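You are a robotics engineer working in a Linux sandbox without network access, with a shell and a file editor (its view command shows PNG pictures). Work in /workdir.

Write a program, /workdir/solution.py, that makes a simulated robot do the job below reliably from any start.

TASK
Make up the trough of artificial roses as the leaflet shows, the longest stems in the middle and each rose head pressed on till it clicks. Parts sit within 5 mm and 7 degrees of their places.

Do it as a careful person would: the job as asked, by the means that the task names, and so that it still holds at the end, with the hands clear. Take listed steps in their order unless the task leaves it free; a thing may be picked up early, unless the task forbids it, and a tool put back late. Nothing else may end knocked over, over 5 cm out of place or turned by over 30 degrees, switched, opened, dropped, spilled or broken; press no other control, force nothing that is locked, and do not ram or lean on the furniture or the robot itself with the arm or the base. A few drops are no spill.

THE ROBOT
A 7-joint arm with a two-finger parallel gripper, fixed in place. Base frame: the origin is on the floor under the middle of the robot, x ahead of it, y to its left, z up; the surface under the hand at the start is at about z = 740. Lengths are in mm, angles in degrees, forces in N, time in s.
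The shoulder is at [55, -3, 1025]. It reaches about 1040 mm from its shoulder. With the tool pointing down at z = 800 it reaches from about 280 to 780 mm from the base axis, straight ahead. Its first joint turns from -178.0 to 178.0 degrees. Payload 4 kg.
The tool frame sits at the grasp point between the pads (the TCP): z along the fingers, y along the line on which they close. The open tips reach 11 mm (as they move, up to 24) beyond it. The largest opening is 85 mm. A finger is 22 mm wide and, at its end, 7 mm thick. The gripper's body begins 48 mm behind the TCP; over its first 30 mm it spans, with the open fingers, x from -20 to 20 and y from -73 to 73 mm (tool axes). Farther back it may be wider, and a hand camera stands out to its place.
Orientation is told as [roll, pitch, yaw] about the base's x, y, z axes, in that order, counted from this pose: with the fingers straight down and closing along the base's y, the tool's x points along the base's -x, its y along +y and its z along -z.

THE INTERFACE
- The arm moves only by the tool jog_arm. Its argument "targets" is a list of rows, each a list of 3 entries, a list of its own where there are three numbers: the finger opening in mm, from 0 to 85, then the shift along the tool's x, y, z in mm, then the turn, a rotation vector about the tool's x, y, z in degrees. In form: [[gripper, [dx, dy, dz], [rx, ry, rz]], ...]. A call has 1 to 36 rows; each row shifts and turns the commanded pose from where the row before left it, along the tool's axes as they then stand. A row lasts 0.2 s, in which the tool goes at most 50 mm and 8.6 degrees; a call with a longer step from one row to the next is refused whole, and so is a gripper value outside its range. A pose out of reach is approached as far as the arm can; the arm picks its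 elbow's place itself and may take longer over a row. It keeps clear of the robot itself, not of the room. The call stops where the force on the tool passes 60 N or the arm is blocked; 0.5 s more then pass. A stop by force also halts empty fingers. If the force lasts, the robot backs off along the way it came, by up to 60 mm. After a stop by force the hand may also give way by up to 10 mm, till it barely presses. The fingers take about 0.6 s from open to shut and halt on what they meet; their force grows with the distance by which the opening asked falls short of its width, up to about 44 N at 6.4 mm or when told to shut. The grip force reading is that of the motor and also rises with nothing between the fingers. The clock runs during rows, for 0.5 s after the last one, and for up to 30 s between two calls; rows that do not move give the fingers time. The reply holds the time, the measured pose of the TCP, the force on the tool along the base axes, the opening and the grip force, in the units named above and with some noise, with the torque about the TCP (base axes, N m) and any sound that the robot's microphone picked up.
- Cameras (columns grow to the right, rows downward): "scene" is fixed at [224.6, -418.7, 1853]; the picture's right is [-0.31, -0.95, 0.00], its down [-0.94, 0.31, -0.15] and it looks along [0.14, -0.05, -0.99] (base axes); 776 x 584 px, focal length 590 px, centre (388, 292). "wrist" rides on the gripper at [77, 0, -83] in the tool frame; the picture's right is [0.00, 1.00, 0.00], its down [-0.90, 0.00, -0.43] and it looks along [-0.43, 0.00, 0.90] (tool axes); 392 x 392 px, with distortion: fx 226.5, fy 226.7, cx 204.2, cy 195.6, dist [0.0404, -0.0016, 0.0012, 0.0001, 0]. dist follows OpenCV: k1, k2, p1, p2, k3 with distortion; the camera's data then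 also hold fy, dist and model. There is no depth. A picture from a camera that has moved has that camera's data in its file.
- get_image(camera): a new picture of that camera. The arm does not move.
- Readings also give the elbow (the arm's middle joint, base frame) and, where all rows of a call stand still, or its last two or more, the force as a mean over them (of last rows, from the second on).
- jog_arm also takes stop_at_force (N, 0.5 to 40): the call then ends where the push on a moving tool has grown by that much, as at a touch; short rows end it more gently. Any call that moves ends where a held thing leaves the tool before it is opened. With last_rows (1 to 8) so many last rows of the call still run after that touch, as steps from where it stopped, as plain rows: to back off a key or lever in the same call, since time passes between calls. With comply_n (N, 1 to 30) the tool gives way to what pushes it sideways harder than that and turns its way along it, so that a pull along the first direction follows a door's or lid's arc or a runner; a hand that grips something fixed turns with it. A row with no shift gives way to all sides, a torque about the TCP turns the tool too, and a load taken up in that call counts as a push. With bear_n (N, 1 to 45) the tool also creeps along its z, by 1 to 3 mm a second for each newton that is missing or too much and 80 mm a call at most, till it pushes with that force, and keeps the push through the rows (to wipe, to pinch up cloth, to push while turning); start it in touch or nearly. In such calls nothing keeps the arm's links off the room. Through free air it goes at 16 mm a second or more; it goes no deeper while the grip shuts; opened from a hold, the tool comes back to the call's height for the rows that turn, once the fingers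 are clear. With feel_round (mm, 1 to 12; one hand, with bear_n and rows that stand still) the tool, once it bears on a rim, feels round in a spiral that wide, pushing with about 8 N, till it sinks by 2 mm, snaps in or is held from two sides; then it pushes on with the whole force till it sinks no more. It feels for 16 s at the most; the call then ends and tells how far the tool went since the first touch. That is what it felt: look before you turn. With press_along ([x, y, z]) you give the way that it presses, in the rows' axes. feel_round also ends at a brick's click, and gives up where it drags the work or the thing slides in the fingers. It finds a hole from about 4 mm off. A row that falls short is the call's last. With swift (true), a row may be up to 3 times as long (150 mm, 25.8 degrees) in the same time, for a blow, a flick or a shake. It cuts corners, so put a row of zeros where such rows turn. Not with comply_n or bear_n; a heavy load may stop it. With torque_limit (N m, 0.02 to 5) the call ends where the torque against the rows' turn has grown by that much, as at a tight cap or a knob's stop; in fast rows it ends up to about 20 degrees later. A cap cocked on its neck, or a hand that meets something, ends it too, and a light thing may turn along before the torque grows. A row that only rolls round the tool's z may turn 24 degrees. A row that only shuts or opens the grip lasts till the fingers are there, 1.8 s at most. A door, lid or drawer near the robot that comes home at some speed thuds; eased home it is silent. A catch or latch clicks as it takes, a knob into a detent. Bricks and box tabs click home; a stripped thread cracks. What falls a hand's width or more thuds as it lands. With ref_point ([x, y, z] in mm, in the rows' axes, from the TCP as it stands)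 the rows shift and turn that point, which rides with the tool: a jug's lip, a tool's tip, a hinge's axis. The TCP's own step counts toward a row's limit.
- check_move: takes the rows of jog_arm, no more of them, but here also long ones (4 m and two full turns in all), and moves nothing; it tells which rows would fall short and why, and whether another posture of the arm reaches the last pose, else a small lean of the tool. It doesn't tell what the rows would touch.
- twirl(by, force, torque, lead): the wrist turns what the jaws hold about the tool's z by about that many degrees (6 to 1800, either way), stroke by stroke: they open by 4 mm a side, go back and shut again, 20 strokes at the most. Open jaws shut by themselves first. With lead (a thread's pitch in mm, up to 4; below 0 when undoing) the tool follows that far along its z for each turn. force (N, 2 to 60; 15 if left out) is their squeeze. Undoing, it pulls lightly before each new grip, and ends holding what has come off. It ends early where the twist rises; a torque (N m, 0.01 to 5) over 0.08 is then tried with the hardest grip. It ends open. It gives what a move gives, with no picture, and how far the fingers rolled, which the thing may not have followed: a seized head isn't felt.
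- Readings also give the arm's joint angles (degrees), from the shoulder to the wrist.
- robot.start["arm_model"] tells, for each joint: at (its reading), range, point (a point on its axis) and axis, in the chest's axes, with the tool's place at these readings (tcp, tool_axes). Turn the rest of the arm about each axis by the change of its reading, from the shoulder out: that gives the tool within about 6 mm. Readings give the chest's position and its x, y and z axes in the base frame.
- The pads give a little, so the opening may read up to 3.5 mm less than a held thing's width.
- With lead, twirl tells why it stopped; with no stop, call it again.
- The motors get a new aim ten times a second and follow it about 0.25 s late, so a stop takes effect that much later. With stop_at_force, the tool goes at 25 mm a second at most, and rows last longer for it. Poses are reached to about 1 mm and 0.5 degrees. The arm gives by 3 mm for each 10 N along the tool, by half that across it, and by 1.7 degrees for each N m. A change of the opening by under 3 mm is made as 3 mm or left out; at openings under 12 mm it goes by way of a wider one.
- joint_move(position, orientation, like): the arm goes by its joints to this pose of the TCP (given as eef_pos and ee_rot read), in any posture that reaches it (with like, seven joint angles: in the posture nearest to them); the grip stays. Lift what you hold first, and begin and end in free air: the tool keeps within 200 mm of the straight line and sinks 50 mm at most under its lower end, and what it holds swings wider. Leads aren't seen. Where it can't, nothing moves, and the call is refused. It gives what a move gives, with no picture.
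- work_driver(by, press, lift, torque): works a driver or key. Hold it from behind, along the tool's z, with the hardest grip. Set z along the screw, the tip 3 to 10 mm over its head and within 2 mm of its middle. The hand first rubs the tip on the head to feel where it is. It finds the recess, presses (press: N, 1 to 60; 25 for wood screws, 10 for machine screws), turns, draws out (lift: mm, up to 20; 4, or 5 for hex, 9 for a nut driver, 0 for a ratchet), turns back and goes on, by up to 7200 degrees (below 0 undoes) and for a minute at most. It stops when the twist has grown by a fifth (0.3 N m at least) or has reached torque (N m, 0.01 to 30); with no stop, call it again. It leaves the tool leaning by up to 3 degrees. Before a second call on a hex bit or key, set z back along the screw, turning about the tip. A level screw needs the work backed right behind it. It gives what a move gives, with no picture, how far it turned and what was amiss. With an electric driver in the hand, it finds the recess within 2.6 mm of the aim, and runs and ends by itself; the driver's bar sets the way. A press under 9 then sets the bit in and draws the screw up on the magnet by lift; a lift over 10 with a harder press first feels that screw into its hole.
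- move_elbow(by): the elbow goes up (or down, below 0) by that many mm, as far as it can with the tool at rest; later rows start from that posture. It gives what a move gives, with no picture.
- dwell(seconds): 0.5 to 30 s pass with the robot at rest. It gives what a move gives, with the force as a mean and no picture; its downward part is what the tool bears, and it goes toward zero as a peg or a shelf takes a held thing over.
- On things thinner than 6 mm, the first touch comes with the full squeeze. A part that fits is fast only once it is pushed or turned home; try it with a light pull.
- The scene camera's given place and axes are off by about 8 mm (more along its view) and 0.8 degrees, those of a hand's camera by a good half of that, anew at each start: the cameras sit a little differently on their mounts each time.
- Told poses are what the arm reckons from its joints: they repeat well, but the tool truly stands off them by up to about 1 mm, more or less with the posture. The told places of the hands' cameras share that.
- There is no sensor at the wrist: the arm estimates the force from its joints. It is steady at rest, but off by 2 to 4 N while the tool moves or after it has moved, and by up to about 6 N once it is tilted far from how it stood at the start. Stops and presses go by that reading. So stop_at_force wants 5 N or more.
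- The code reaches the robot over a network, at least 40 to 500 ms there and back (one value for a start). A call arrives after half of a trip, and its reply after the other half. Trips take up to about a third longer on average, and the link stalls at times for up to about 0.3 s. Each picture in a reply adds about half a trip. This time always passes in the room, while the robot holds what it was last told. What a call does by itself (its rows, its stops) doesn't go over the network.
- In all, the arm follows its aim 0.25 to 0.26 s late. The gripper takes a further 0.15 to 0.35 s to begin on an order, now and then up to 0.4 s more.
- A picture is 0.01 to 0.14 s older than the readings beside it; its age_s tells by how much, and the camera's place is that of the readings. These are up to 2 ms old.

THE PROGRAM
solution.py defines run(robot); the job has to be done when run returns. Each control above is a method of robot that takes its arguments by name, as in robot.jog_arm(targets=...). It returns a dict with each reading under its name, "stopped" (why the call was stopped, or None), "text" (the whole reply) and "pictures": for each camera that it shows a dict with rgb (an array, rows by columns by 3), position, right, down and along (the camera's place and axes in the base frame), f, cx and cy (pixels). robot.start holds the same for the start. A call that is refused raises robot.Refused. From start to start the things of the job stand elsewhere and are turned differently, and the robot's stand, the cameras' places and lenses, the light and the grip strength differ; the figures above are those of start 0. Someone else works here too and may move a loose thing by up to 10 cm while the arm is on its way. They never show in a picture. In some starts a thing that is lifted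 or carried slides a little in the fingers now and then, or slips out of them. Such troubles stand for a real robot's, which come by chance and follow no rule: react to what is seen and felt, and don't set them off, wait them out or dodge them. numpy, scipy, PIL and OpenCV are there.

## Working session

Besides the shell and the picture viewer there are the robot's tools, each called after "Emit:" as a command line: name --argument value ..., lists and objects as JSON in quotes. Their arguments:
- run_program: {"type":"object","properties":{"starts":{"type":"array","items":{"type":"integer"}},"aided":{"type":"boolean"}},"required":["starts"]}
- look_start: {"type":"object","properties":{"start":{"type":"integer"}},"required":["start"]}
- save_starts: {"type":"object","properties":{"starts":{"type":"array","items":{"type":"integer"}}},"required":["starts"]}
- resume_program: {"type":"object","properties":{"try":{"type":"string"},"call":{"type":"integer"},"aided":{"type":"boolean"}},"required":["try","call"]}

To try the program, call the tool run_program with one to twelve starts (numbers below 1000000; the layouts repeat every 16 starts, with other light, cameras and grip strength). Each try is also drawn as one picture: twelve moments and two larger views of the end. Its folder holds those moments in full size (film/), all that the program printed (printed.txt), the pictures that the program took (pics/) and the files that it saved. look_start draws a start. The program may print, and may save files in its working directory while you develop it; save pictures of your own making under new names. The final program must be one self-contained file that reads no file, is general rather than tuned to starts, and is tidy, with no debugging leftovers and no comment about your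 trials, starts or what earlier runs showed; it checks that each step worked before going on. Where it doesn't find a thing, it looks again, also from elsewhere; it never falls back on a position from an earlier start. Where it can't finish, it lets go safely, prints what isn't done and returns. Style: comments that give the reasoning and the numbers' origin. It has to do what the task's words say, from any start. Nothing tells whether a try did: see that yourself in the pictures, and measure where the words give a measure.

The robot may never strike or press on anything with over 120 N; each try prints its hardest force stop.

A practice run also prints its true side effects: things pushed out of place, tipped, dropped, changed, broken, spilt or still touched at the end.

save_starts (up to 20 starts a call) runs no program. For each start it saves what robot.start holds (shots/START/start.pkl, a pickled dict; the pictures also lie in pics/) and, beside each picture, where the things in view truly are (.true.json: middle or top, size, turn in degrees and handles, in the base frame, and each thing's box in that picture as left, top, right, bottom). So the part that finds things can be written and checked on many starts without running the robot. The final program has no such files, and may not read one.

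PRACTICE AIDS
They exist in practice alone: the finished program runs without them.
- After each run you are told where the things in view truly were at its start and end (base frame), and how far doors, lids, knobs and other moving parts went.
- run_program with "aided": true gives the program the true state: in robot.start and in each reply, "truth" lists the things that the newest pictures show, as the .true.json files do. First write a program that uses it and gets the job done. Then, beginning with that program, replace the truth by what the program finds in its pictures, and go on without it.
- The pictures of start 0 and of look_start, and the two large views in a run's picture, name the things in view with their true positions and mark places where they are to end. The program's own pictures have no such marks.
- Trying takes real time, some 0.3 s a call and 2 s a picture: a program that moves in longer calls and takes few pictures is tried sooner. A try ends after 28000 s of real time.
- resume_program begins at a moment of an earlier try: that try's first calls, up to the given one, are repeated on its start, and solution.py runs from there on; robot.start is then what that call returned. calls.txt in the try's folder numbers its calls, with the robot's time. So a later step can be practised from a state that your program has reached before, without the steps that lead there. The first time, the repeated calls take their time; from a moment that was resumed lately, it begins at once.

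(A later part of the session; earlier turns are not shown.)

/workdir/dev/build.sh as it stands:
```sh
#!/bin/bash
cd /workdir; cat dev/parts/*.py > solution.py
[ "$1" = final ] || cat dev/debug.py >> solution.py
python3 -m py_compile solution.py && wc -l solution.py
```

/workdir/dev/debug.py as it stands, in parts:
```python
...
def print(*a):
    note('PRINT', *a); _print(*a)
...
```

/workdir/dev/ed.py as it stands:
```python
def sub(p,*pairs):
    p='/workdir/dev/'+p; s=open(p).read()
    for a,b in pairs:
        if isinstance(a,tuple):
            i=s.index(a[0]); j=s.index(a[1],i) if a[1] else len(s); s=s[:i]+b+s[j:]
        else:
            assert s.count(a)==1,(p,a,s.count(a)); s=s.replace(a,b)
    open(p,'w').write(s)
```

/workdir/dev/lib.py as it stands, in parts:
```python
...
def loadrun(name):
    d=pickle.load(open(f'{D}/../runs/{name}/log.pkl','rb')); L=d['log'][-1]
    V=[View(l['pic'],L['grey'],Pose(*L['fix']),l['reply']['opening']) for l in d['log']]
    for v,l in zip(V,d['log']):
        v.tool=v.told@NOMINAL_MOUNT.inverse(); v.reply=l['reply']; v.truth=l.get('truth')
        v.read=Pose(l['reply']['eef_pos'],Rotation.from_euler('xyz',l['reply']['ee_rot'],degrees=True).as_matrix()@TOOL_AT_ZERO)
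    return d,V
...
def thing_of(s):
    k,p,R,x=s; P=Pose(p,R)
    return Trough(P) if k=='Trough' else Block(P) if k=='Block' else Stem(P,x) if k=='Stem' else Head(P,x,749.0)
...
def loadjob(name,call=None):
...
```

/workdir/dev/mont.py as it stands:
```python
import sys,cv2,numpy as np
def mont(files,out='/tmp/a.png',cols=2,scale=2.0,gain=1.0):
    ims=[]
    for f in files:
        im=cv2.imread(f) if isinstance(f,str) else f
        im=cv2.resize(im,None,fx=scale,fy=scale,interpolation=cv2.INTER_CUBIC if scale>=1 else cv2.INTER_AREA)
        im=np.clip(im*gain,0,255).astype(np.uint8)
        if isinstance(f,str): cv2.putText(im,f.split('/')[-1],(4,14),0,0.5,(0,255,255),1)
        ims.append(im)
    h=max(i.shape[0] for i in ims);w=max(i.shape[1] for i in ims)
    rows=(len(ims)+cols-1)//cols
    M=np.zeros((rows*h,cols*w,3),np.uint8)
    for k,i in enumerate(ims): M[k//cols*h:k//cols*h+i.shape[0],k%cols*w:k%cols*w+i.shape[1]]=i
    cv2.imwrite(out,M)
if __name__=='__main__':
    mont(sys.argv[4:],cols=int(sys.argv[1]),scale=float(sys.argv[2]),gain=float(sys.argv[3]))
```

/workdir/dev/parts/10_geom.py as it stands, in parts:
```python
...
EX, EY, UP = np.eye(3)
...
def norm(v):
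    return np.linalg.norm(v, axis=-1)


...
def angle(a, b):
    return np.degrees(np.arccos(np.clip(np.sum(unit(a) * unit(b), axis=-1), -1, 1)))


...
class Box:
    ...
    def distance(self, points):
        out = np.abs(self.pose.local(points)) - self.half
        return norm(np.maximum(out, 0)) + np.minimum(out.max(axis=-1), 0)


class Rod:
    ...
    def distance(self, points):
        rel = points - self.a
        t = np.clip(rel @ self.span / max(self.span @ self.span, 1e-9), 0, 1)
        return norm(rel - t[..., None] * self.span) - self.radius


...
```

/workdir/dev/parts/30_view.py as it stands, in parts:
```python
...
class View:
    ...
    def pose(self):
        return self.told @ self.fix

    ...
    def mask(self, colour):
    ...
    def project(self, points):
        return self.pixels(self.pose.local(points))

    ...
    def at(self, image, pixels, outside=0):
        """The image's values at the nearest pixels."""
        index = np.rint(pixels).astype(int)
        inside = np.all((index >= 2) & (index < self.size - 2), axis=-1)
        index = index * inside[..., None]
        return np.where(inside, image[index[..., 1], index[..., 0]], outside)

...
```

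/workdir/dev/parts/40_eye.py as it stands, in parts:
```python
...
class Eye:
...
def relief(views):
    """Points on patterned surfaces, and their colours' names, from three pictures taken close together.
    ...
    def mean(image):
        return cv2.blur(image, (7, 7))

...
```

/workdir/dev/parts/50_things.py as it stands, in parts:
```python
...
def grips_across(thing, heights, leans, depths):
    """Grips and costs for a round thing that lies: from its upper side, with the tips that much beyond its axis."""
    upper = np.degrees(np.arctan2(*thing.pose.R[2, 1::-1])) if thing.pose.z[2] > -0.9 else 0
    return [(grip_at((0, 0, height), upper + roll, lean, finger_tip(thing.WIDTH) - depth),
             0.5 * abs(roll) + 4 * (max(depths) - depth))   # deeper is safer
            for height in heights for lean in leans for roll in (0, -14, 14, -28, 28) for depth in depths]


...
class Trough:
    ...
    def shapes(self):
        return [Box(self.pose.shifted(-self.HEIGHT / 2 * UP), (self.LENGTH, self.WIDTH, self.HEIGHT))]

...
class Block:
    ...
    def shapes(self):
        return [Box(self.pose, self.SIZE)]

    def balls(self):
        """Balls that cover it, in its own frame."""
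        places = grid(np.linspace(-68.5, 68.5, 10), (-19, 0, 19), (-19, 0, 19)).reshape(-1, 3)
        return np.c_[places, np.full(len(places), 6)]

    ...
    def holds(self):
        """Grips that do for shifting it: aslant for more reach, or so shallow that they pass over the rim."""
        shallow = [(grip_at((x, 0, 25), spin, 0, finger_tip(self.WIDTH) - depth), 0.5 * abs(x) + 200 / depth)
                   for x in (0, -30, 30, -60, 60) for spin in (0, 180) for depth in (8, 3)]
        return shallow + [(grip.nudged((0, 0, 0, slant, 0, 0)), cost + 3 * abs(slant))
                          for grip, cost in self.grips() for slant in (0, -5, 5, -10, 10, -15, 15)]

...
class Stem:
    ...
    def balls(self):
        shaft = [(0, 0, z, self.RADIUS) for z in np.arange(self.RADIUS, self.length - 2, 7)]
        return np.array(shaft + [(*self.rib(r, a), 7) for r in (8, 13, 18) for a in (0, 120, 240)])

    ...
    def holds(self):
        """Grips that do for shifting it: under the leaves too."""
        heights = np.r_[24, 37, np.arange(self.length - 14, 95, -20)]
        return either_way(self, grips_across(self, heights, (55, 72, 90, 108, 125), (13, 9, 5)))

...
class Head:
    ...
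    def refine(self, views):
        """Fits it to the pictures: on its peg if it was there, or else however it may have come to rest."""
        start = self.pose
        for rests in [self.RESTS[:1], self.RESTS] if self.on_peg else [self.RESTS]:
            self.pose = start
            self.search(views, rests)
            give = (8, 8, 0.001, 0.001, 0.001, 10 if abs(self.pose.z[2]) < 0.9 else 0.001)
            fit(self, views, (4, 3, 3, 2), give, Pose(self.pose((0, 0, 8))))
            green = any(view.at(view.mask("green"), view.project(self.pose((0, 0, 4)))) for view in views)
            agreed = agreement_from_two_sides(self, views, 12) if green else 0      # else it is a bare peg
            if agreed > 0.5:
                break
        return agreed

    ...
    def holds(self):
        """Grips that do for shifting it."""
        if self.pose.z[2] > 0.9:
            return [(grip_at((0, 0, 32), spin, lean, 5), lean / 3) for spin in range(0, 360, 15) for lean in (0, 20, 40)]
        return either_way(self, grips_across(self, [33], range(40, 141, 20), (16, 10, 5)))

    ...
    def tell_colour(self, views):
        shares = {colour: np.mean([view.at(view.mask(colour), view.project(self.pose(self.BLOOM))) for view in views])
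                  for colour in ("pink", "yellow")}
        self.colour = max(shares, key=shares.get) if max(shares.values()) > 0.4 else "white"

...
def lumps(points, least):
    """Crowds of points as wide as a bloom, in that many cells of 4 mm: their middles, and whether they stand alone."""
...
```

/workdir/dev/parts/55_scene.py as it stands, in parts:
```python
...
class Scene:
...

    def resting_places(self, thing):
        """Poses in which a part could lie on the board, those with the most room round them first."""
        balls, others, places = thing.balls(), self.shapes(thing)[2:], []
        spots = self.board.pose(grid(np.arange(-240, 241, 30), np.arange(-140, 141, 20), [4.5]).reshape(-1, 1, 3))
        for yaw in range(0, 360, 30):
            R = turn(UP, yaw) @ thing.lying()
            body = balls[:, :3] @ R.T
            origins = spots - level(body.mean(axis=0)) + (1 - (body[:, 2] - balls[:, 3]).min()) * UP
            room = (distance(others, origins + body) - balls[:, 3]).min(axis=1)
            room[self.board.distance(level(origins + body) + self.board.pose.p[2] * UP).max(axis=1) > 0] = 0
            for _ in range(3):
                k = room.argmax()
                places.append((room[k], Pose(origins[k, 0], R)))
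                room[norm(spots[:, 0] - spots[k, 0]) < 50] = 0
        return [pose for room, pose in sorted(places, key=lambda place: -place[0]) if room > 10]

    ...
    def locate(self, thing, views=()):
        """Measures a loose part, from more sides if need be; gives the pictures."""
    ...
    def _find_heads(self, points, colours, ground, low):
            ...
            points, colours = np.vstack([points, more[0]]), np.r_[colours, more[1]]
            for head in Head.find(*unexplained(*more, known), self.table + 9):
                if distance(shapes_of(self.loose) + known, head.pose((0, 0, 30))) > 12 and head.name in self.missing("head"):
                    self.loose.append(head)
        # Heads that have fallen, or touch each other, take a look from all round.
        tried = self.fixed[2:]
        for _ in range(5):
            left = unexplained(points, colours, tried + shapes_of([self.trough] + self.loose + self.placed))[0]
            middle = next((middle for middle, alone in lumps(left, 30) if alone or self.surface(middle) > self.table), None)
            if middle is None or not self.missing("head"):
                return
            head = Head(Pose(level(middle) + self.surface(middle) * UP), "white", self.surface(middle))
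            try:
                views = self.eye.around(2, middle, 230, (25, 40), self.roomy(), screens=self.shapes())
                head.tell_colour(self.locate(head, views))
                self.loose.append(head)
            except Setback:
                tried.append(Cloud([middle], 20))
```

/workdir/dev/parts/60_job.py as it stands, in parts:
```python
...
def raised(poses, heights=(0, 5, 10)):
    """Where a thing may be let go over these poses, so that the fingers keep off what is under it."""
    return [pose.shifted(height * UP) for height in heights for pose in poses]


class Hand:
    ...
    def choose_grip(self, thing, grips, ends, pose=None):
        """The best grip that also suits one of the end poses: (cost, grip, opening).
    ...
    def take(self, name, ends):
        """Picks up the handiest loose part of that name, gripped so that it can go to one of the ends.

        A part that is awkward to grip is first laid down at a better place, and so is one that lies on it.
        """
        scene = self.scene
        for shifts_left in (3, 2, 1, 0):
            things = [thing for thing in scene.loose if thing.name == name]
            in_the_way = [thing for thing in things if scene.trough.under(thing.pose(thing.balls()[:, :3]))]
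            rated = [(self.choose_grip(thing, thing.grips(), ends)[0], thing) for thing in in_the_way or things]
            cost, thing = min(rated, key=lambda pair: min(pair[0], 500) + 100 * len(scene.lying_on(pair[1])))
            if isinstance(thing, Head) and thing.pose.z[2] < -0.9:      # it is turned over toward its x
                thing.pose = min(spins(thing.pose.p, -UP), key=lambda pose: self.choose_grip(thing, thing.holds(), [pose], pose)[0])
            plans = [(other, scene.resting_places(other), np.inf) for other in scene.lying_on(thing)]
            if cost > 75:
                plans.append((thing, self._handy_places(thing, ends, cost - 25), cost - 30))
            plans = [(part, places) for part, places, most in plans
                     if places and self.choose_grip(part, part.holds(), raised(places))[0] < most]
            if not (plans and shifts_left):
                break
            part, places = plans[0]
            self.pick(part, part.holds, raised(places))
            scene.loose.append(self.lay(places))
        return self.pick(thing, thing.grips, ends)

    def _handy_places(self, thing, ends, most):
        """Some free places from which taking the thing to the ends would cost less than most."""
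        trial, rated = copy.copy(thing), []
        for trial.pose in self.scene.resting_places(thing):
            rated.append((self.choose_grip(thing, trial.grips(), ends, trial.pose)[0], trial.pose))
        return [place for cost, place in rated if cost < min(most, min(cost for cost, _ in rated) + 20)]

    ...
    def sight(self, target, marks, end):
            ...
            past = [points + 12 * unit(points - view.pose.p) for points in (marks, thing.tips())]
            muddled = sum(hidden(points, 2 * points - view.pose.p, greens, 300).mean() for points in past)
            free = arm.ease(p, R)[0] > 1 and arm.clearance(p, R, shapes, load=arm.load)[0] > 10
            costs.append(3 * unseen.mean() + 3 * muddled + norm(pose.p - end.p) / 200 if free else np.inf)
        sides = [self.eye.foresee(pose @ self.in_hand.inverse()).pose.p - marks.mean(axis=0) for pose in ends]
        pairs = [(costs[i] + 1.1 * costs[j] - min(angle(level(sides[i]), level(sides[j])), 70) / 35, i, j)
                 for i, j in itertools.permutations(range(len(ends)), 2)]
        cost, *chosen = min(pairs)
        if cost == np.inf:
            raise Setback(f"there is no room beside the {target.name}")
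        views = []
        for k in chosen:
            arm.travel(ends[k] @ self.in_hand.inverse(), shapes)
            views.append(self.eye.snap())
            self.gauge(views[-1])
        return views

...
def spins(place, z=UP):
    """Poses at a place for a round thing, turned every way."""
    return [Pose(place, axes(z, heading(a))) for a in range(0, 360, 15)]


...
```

```bash
cd /workdir && grep -v "^   " runs/027_start36/notes.txt | head -24 | cut -c1-170; grep "^   " runs/027_start36/notes.txt | head -5
```

```text
[504|p10] measure 0 [1, 2, 3, 4, 5, 6, 7, 8, 9, 10] trough [ 483.3 -414.5  771.3] t0.0 q0.96 moved 1.2
[539|p23] measure 1 [20, 21, 22, 23] white rose head!!pink rose head err[-2.5 -0.9 -0.9] t180.0/180 q0.59 moved 44.9
[555|p27] measure FAILED 2 [24, 25, 26, 27] white rose head err[ 52.  -62.2 -16.9] t0.0/0
[562|p29] measure FAILED 3 [24, 25, 26, 27, 28, 29] white rose head err[ 52.  -62.2 -16.9] t0.0/0
[569|p31] measure FAILED 4 [24, 25, 26, 27, 28, 29, 30, 31] white rose head err[ 52.  -62.2 -16.9] t0.0/0
[581|p35] measure FAILED 5 [32, 33, 34, 35] white rose head!!pink rose head err[ 55.1 -21.9  -0.9] t0.0/180
[587|p37] measure FAILED 6 [32, 33, 34, 35, 36, 37] white rose head!!pink rose head err[ 55.1 -21.9  -0.9] t0.0/180
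[591|p39] measure FAILED 7 [32, 33, 34, 35, 36, 37, 38, 39] white rose head!!pink rose head err[ 55.1 -21.9  -0.9] t0.0/180
[601|p43] measure FAILED 8 [40, 41, 42, 43] white rose head err[112.4   2.5 -16.9] t0.0/0
[610|p45] measure FAILED 9 [40, 41, 42, 43, 44, 45] white rose head err[112.4   2.5 -16.9] t0.0/0
[617|p47] measure FAILED 10 [40, 41, 42, 43, 44, 45, 46, 47] white rose head err[112.4   2.5 -16.9] t0.0/0
[633|p51] measure FAILED 11 [48, 49, 50, 51] white rose head!!pink rose head err[-57.3 -20.2  -0.9] t0.0/180
[641|p53] measure FAILED 12 [48, 49, 50, 51, 52, 53] white rose head!!pink rose head err[-57.3 -20.2  -0.9] t0.0/180
[651|p55] measure FAILED 13 [48, 49, 50, 51, 52, 53, 54, 55] white rose head!!pink rose head err[-57.3 -20.2  -0.9] t0.0/180
[651|p55] survey table 739.1 missing ['pink rose head'] 
[651|p55] PRINT Setback: the pictures lack: pink rose head.
[679|p66] measure 15 [57, 58, 59, 60, 61, 62, 63, 64, 65, 66] trough [ 483.3 -414.2  771.6] t0.0 q0.85 moved 0.4
[710|p79] measure 16 [76, 77, 78, 79] white rose head!!pink rose head err[-2.  -0.7 -0.9] t180.0/180 q0.59 moved 44.9
[721|p83] measure FAILED 17 [80, 81, 82, 83] white rose head!!pink rose head err[ 60.7 -18.2  -0.9] t0.0/180
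[730|p85] measure FAILED 18 [80, 81, 82, 83, 84, 85] white rose head!!pink rose head err[ 60.7 -18.2  -0.9] t0.0/180
[738|p87] measure FAILED 19 [80, 81, 82, 83, 84, 85, 86, 87] white rose head!!pink rose head err[ 60.7 -18.2  -0.9] t0.0/180
[749|p91] measure 20 [88, 89, 90, 91] white rose head err[-0.4 -0.5 -0.9] t0.0/0 q0.92 moved 16.1
[761|p95] measure FAILED 21 [92, 93, 94, 95] white rose head err[109.4  -0.8 -16.9] t0.0/0
[767|p97] measure FAILED 22 [92, 93, 94, 95, 96, 97] white rose head err[109.4  -0.8 -16.9] t0.0/0
    trough err[-0.7  0.5 -0.7] t0.0/0 
    white rose head err[-1.1 -9.4 -0.9] t0.0/0 
    white rose head!!pink rose head err[-2.5 -0.9 -0.9] t180.0/180
    trough err[-0.7  0.8 -0.4] t0.0/0 
    white rose head err[ 1.5 -6.7 -0.9] t0.0/0 
```

```bash
cd /workdir && cat > /tmp/a.py <<'E'
import sys; sys.path.insert(0,'/workdir/dev')
from lib import *
d,V=loadrun('027_start36')
for k in (1,16,20):
    f=d['fits'][k]; b=thing_of(f['after'][0])
    print(k,[[round(V[n].at(V[n].mask(c),V[n].project(b.pose(b.BLOOM))).mean(),2).item() for n in f['views']] for c in ('pink','yellow','any')])
v=V[20]; b=thing_of(d['fits'][1]['after'][0]); hsv=cv2.cvtColor(v.rgb,cv2.COLOR_RGB2HSV); px=np.int32(v.project(b.pose(b.BLOOM))); print(hsv[px[:,1],px[:,0]].round(2).tolist())
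pts,col=map(np.concatenate,zip(*[relief(V[n:n+3]) for n in (2,5,8,11,14,17)]))
for c in ((254,-495),(311,-552),(145,-491),(258,-605),(194,-467),(198,-438),(201,-548)):
    m=(norm(pts[:,:2]-c)<20)&(pts[:,2]>755)&(pts[:,2]<850)&~np.isin(col,('green','wood')); print(c,[len(np.unique(np.rint(pts[m&(pts[:,2]>z)]/4),axis=0)) for z in (755,765,772,778)])
E
python3 /tmp/a.py
```

```text
1 [[0.62, 0.5, 0.06, 0.12], [0.0, 0.0, 0.0, 0.0], [0.88, 0.81, 0.19, 0.25]]
16 [[0.62, 0.56, 0.19, 0.12], [0.0, 0.0, 0.0, 0.0], [0.88, 0.75, 0.25, 0.19]]
20 [[0.0, 0.0, 0.0, 0.0], [0.0, 0.0, 0.0, 0.0], [0.0, 0.0, 0.0, 0.0]]
[[336.0299987792969, 0.49000000953674316, 1.059999942779541], [337.4800109863281, 0.5, 0.949999988079071], [335.6099853515625, 0.46000000834465027, 1.2300000190734863], [335.3699951171875, 0.47999998927116394, 1.0700000524520874], [336.80999755859375, 0.4099999964237213, 0.7699999809265137], [337.0199890136719, 0.46000000834465027, 0.9100000262260437], [327.7099914550781, 0.029999999329447746, 0.550000011920929], [337.0799865722656, 0.05999999865889549, 0.5199999809265137], [118.97000122070312, 0.4300000071525574, 0.47999998927116394], [116.83000183105469, 0.3100000023841858, 0.550000011920929], [16.899999618530273, 0.2199999988079071, 0.699999988079071], [104.94000244140625, 0.41999998688697815, 0.5600000023841858], [336.1600036621094, 0.47999998927116394, 1.340000033378601], [334.8699951171875, 0.4699999988079071, 1.350000023841858], [335.8699951171875, 0.46000000834465027, 1.2699999809265137], [335.9200134277344, 0.4699999988079071, 1.1699999570846558]]
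(254, -495) [186, 115, 38, 2]
(311, -552) [194, 75, 23, 18]
(145, -491) [175, 106, 29, 12]
(258, -605) [189, 95, 20, 3]
(194, -467) [319, 283, 237, 160]
(198, -438) [133, 125, 117, 108]
(201, -548) [194, 184, 184, 175]
```

```bash
cd /workdir && cat > /tmp/e.py <<'E'
import sys; sys.path.insert(0,'/workdir/dev')
from ed import sub
sub('parts/50_things.py',('''max(shares.values()) > 0.4''','''max(shares.values()) > 0.3'''))
sub('parts/55_scene.py',
('''            middle = next((middle for middle, alone in lumps(left, 30) if''','''            left = left[left[:, 2] > self.table + 34]       # over the bare pegs
            middle = next((middle for middle, alone in lumps(left, 35) if'''),
('''                head.tell_colour(self.locate(head, views))
''','''                self.locate(head, views)
                head.tell_colour(views)
'''))
E
python3 /tmp/e.py; dev/build.sh
```

```text
2378 solution.py
```

Emit:
resume_program --try "024_start36" --call 524 --aided true

```text
start 36: the program ran to its end; ended at 2001 s after 583 calls; force stops 0; side effects: none; picture: runs/028_start36/film.png
truly, at the start (base frame, mm): moss block middle [368.0, -354.0, 774.0], turned -44.0 degrees; moss block middle [640.0, -504.0, 770.0], turned 101.0 degrees; short stem middle [565.0, -77.0, 815.0], turned -135.0 degrees; medium stem middle [621.0, -131.0, 831.0], turned -135.0 degrees; long stem middle [751.0, -266.0, 758.0], turned -116.0 degrees; long stem middle [568.0, -184.0, 846.0], turned -135.0 degrees; medium stem middle [707.0, -220.0, 767.0], turned -14.0 degrees; short stem middle [491.0, -143.0, 764.0], turned 22.0 degrees; yellow rose head middle [254.0, -495.0, 787.0], turned -135.0 degrees; pink rose head middle [258.0, -605.0, 787.0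], turned -135.0 degrees; white rose head middle [198.0, -438.0, 787.0], turned -135.0 degrees; white rose head middle [201.0, -548.0, 787.0], turned -135.0 degrees; pink rose head middle [145.0, -491.0, 787.0], turned -135.0 degrees; yellow rose head middle [311.0, -552.0, 787.0], turned -135.0 degrees
truly, at the end (base frame, mm): moss block middle [538.0, -360.0, 782.0], turned -135.0 degrees; moss block middle [430.0, -470.0, 782.0], turned 45.0 degrees; short stem middle [571.0, -320.0, 835.0], turned 46.0 degrees; medium stem middle [541.0, -358.0, 850.0], turned -63.0 degrees; long stem middle [469.0, -430.0, 865.0], turned -43.0 degrees; long stem middle [503.0, -399.0, 866.0], turned -176.0 degrees; medium stem middle [435.0, -467.0, 850.0], turned -44.0 degrees; short stem middle [397.0, -504.0, 835.0], turned -64.0 degrees; yellow rose head middle [574.0, -322.0, 910.0], turned -135.0 degrees; pink rose head middle [538.0, -360.0, 940.0], turned -90.0 degrees; white rose head middle [198.0, -438.0, 787.0], turned -133.0 degrees; white rose head middle [201.0, -548.0, 787.0], turned -135.0 degrees; pink rose head middle [194.0, -467.0, 771.0], turned 15.0 degrees; yellow rose head middle [394.0, -506.0, 910.0], turned -136.0 degrees; flower trough middle [484.0, -415.0, 772.0], turned -135.0 degrees; flower kit board middle [449.0, -378.0, 758.0], turned -135.0 degrees
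Setback: the pink rose head can't be reached.
Setback: the pink rose head can't be reached.
Setback: the pink rose head can't be reached.
Setback: the pink rose head is not where it was.
Setback: the pictures lack: pink rose head.
Setback: the pink rose head is not where it was.
Not done: pink rose head, white rose head, white rose head, the check of rose 1, the check of rose 2, the check of rose 3, the check of rose 4, the check of rose 5, the check of rose 6.
pics 218 calls 1056 cpu 161 wall 1607 clock 1993.3
```

```bash
cd /workdir && grep -v "FAILED" runs/028_start36/notes.txt | head -20 | cut -c1-150; cat > /tmp/a.py <<'E'
import sys; sys.path.insert(0,'/workdir/dev')
from lib import *
d,V=loadrun('028_start36'); d,V,job=loadjob('028_start36',min(d['saves'])); sc,hand,arm=job.scene,job.hand,job.arm
th=[t for t in sc.loose if t.pose.z[2]<-0.9][0]; print([(t.name,t.pose.p.round()) for t in sc.loose])
for pose in spins(th.pose.p,-UP)[::2]:
    c,g,o=hand.choose_grip(th,th.holds(),[pose],pose)
    print(pose.x.round(2),np.round(c), g and round(angle(g.z,-UP)))
E
python3 /tmp/a.py
```

```text
[504|p10] measure 0 [1, 2, 3, 4, 5, 6, 7, 8, 9, 10] trough [ 483.1 -414.5  771.3] t0.0 q0.96 moved 1.3
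[538|p23] measure 1 [20, 21, 22, 23] white rose head!!pink rose head err[-2.4 -0.7 -0.9] t180.0/180 q0.71 moved 44.1
[549|p27] measure 2 [24, 25, 26, 27] white rose head err[-0.1 -0.1 -0.9] t0.0/0 q1.00 moved 16.4
[549|p27] survey table 739.1 missing [] 
    trough err[-0.9  0.5 -0.7] t0.0/0 
    white rose head err[-0.3 -3.8 -0.9] t0.0/0 
    pink rose head err[-2.4 -0.7 -0.9] t180.0/180 
    white rose head err[-0.1 -0.1 -0.9] t0.0/0
[549|p27] ===== press_head 4 clock 1023.2
[549|p27] grip pink rose head inf None (85.0,) 0.0s
[549|p27] grip pink rose head inf None (85.0,) 0.0s
[557|p31] measure 5 [28, 29, 30, 31] pink rose head err[-0.4  0.8 -0.9] t180.0/180 q0.56 moved 2.4
[557|p31] grip pink rose head inf None (85.0,) 0.0s
[557|p31] PRINT Setback: the pink rose head can't be reached.
[588|p42] measure 6 [33, 34, 35, 36, 37, 38, 39, 40, 41, 42] trough [ 483.7 -414.   771.5] t0.0 q0.87 moved 0.9
[621|p55] measure 7 [52, 53, 54, 55] white rose head!!pink rose head err[-1.9 -0.8 -0.9] t180.0/180 q0.59 moved 44.5
[634|p59] measure 8 [56, 57, 58, 59] white rose head err[-0.1 -0.  -0.9] t0.0/0 q0.92 moved 26.7
[634|p59] survey table 739.1 missing [] 
    trough err[-0.3  1.  -0.5] t0.0/0 
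    white rose head err[ 0.  -4.8 -0.9] t0.0/0 
[('white rose head', array([ 201., -552.,  764.])), ('pink rose head', array([ 192., -468.,  792.])), ('white rose head', array([ 198., -438.,  764.]))]
[ 1.  0. -0.] inf None
[ 0.87  0.5  -0.  ] inf None
[ 0.5   0.87 -0.  ] inf None
[ 0.  1. -0.] inf None
[-0.5   0.87  0.  ] inf None
[-0.87  0.5   0.  ] inf None
[-1.  0.  0.] inf None
[-0.87 -0.5   0.  ] inf None
[-0.5  -0.87  0.  ] inf None
[-0. -1.  0.] inf None
[ 0.5  -0.87  0.  ] inf None
[ 0.87 -0.5   0.  ] inf None
```

```bash
cd /workdir && cat > /tmp/e.py <<'E'
import sys; sys.path.insert(0,'/workdir/dev')
from ed import sub
sub('parts/50_things.py',('''grips_across(self, [33], range(40, 141, 20), (16, 10, 5))''','''grips_across(self, (33, 27), range(40, 141, 20), (16, 10, 5))'''),
('''give = (8, 8, 0.001, 0.001, 0.001, 10''','''give = (8, 8, 0.001 if self.on_peg else 1, 0.001, 0.001, 10'''))
sub('parts/55_scene.py',
('''    def resting_places(self, thing):''','''    def beside(self, thing):
        """The loose parts that are within a finger's room of this one, the nearest first."""
        def gap(other):
            return distance(other.shapes(), thing.pose(thing.balls()[:, :3])).min()

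        return sorted((other for other in self.loose if other is not thing and gap(other) < 60), key=gap)

    def resting_places(self, thing):'''))
sub('parts/60_job.py',
('''            plans = [(part, places) for part, places, most in plans
''','''            if cost == np.inf:
                plans += [(other, scene.resting_places(other), np.inf) for other in scene.beside(thing)[:2]]
            plans = [(part, places) for part, places, most in plans
'''),
('''at a better place, and so is one that lies on it.''','''at a better place, and so is one that lies on it
        or leaves the fingers no room.'''))
E
python3 /tmp/e.py; dev/build.sh; cat > /tmp/a.py <<'E'
import sys; sys.path.insert(0,'/workdir/dev')
from lib import *
d,V=loadrun('028_start36'); d,V,job=loadjob('028_start36',min(d['saves'])); sc,hand,arm=job.scene,job.hand,job.arm
th=[t for t in sc.loose if t.pose.z[2]<-0.9][0]
for k in range(2):
  out=[]
  for pose in spins(th.pose.p,-UP)[::2]:
    c,g,o=hand.choose_grip(th,th.holds(),[pose],pose)
    out.append((np.round(c).item(), g and round(angle(g.z,-UP))))
  print(out)
  th.pose = min(spins(th.pose.p, -UP), key=lambda pose: hand.choose_grip(th, th.holds(), [pose], pose)[0])
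  ends=spins(sc.stems[4].top-11*UP); pl=hand._handy_places(th,ends,np.inf); print(len(pl), pl and hand.choose_grip(th,th.holds(),raised(pl))[0])
  sc.loose.remove(sc.beside(th)[0])
E
time python3 /tmp/a.py
```

```text
2388 solution.py
[(inf, None), (inf, None), (inf, None), (inf, None), (inf, None), (inf, None), (inf, None), (inf, None), (723.0, 140), (610.0, 140), (inf, None), (inf, None)]
5 307.4538769404147
[(94.0, 140), (87.0, 140), (87.0, 140), (101.0, 140), (102.0, 140), (87.0, 140), (87.0, 140), (101.0, 140), (723.0, 140), (610.0, 140), (inf, None), (inf, None)]
12 71.60344633947065
real	0m7.790s
user	0m7.578s
sys	0m0.408s
```

Emit:
resume_program --try "024_start36" --call 524 --aided true

```text
start 36: the program ran to its end; ended at 1757 s after 466 calls; force stops 0; side effects: none; picture: runs/029_start36/film.png
truly, at the start (base frame, mm): moss block middle [368.0, -354.0, 774.0], turned -44.0 degrees; moss block middle [640.0, -504.0, 770.0], turned 101.0 degrees; short stem middle [565.0, -77.0, 815.0], turned -135.0 degrees; medium stem middle [621.0, -131.0, 831.0], turned -135.0 degrees; long stem middle [751.0, -266.0, 758.0], turned -116.0 degrees; long stem middle [568.0, -184.0, 846.0], turned -135.0 degrees; medium stem middle [707.0, -220.0, 767.0], turned -14.0 degrees; short stem middle [491.0, -143.0, 764.0], turned 22.0 degrees; yellow rose head middle [254.0, -495.0, 787.0], turned -135.0 degrees; pink rose head middle [258.0, -605.0, 787.0], turned -135.0 degrees; white rose head middle [198.0, -438.0, 787.0], turned -135.0 degrees; white rose head middle [201.0, -548.0, 787.0], turned -135.0 degrees; pink rose head middle [145.0, -491.0, 787.0], turned -135.0 degrees; yellow rose head middle [311.0, -552.0, 787.0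], turned -135.0 degrees
truly, at the end (base frame, mm): moss block middle [538.0, -360.0, 782.0], turned -135.0 degrees; moss block middle [430.0, -470.0, 782.0], turned 45.0 degrees; short stem middle [571.0, -320.0, 835.0], turned 46.0 degrees; medium stem middle [542.0, -358.0, 850.0], turned -63.0 degrees; long stem middle [469.0, -430.0, 865.0], turned -43.0 degrees; long stem middle [503.0, -399.0, 866.0], turned -176.0 degrees; medium stem middle [435.0, -467.0, 850.0], turned -44.0 degrees; short stem middle [397.0, -504.0, 835.0], turned -64.0 degrees; yellow rose head middle [574.0, -323.0, 910.0], turned -135.0 degrees; pink rose head middle [538.0, -360.0, 940.0], turned -90.0 degrees; white rose head middle [198.0, -439.0, 787.0], turned -124.0 degrees; white rose head middle [201.0, -548.0, 787.0], turned -135.0 degrees; pink rose head middle [194.0, -467.0, 771.0], turned 15.0 degrees; yellow rose head middle [394.0, -506.0, 910.0], turned -136.0 degrees
Setback: the pink rose head can't be reached.
Setback: the hand met something on its way to the pink rose head.
Setback: the pink rose head is not where it was.
Setback: the pink rose head can't be reached.
Setback: the hand met something on its way to the pink rose head.
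Setback: the pink rose head is not where it was.
Not done: pink rose head, white rose head, white rose head, the check of rose 1, the check of rose 2, the check of rose 3, the check of rose 4, the check of rose 5, the check of rose 6.
pics 180 calls 939 cpu 194 wall 1022 clock 1750.4
```

```bash
cd /workdir && grep -v "^   " runs/029_start36/notes.txt | head -44 | cut -c1-150
```

```text
[504|p10] measure 0 [1, 2, 3, 4, 5, 6, 7, 8, 9, 10] trough [ 483.4 -414.3  771.3] t0.0 q0.96 moved 1.0
[538|p23] measure 1 [20, 21, 22, 23] white rose head!!pink rose head err[-2.2 -0.5 -0.6] t180.0/180 q0.71 moved 46.4
[549|p27] measure 2 [24, 25, 26, 27] white rose head err[-0.8 -0.4 -0.9] t0.0/0 q0.92 moved 20.1
[549|p27] survey table 739.1 missing [] 
[549|p27] ===== press_head 4 clock 1015.3
[549|p27] grip pink rose head inf None (85.0,) 0.0s
[549|p27] grip pink rose head 130.0 (array([10., -5., 14.]), 140) (62,) 0.1s
[549|p27] grip white rose head 9.0 (array([-0., -2., 37.]), 20) (62,) 0.1s
[549|p27] grip white rose head 6.0 (array([ 0.,  0., 37.]), 0) (62,) 1.5s
[553|p29] measure 4 [28, 29] pink rose head err[-0.4  0.7  0.6] t180.0/180 q1.00 moved 2.5
[553|p29] grip pink rose head inf None (85.0,) 0.0s
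[553|p29] PRINT Setback: the pink rose head can't be reached.
[578|p40] measure 5 [31, 32, 33, 34, 35, 36, 37, 38, 39, 40] trough [ 483.6 -414.3  771.1] t0.0 q0.85 moved 0.3
[609|p53] measure 6 [50, 51, 52, 53] white rose head!!pink rose head err[0.1 0.1 1.1] t180.0/180 q0.82 moved 47.5
[609|p53] survey table 739.1 missing [] 
[609|p53] ===== press_head 4 clock 1118.0
[609|p53] grip pink rose head inf None (85.0,) 0.0s
[609|p53] grip pink rose head 64.0 (array([ 8.,  0., 18.]), 140) (62,) 0.2s
[609|p53] grip white rose head 6.0 (array([ 0.,  0., 37.]), 0) (62,) 2.3s
[614|p55] measure 8 [54, 55] pink rose head err[-0.5  0.4  1.2] t180.0/180 q1.00 moved 0.7
[614|p55] grip pink rose head 58.0 (array([ 8.,  0., 18.]), 140) (62,) 0.1s
[618|p56] measure 9 [54, 55, 56, 56, 56] pink rose head err[-0.8  0.2  1.5] t180.0/180 q1.00 moved 0.5
[620|p56] jog_arm stopped in row 2: the force on the tool changed by as much as was asked; the commanded pose now lies on the row's line, as far along
[621|p56] PRINT Setback: the hand met something on its way to the pink rose head.
[646|p67] measure 10 [58, 59, 60, 61, 62, 63, 64, 65, 66, 67] trough [ 483.5 -414.5  771.2] t0.0 q0.86 moved 0.2
[679|p80] measure FAILED 11 [77, 78, 79, 80] white rose head!!yellow rose head err[ 113.3 -163.2 -148.9] t0.0/0
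[685|p82] measure FAILED 12 [77, 78, 79, 80, 81, 82] white rose head!!yellow rose head err[ 113.3 -163.2 -148.9] t0.0/0
[691|p84] measure FAILED 13 [77, 78, 79, 80, 81, 82, 83, 84] white rose head!!yellow rose head err[ 113.3 -163.2 -148.9] t0.0/0
[704|p88] measure 14 [85, 86, 87, 88] white rose head!!pink rose head err[ 1.  -0.8  0.1] t180.0/180 q0.71 moved 46.1
[704|p88] survey table 739.1 missing [] 
[704|p88] ===== press_head 4 clock 1317.3
[704|p88] grip pink rose head inf None (85.0,) 0.0s
[704|p88] grip pink rose head 68.0 (array([ 8.,  0., 18.]), 140) (62,) 0.3s
[704|p88] grip white rose head 6.0 (array([ 0.,  0., 37.]), 0) (62,) 3.8s
[708|p90] measure 16 [89, 90] pink rose head err[-0.4  0.2  0.8] t180.0/180 q0.71 moved 1.9
[708|p90] grip pink rose head 60.0 (array([ 8.,  0., 18.]), 140) (62,) 0.1s
[712|p91] measure FAILED 17 [89, 90, 91, 91, 91] pink rose head err[-0.4  0.2  0.8] t180.0/180
[712|p91] PRINT Setback: the pink rose head is not where it was.
[737|p102] measure 18 [93, 94, 95, 96, 97, 98, 99, 100, 101, 102] trough [ 483.2 -414.5  771.5] t0.0 q0.85 moved 0.5
[768|p115] measure 19 [112, 113, 114, 115] white rose head!!pink rose head err[-2.2 -0.8 -0.5] t180.0/180 q0.65 moved 45.2
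[780|p119] measure 20 [116, 117, 118, 119] white rose head err[ 0.2  0.4 -0.9] t0.0/0 q1.00 moved 16.1
[780|p119] survey table 739.1 missing [] 
[780|p119] ===== press_head 4 clock 1469.6
[780|p119] grip pink rose head inf None (85.0,) 0.0s
```

```bash
cd /workdir; ls; ls dev dev/parts; wc -l dev/parts/*.py; cat dev/build.sh; cat dev/resume.txt; cat dev/trial.py
```

```text
__pycache__
data
dev
pics
runs
shots
solution.py
start0
dev:
base0.py
build.sh
debug.py
ed.py
f.sh
gtest.py
htest.py
lean.py
lib.py
ltest.py
mont.py
moves.py
n.sh
parts
resume.txt
rtest.py
slides.py
stest.py
tab.py
tr.py
tr2.py
trial.py
trial_drop.py

dev/parts:
00_head.py
10_geom.py
20_arm.py
30_view.py
40_eye.py
50_things.py
55_scene.py
60_job.py
    17 dev/parts/00_head.py
   152 dev/parts/10_geom.py
   266 dev/parts/20_arm.py
   303 dev/parts/30_view.py
   173 dev/parts/40_eye.py
   598 dev/parts/50_things.py
   337 dev/parts/55_scene.py
   402 dev/parts/60_job.py
  2248 total
#!/bin/bash
cd /workdir; cat dev/parts/*.py > solution.py
[ "$1" = final ] || cat dev/debug.py >> solution.py
python3 -m py_compile solution.py && wc -l solution.py
024_start36 473
sc = job.scene
name = open('/workdir/dev/resume.txt').read().split()[0]
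if name == '024_start42':
    head = sc.loose.pop(); head.pose = Pose(sc.hole(3) + 174 * UP); head.on_peg = False; sc.heads[3] = head
    job.arm.opening = 54; job.eye.snap()
else:
    sc.known = False
job.work()
```

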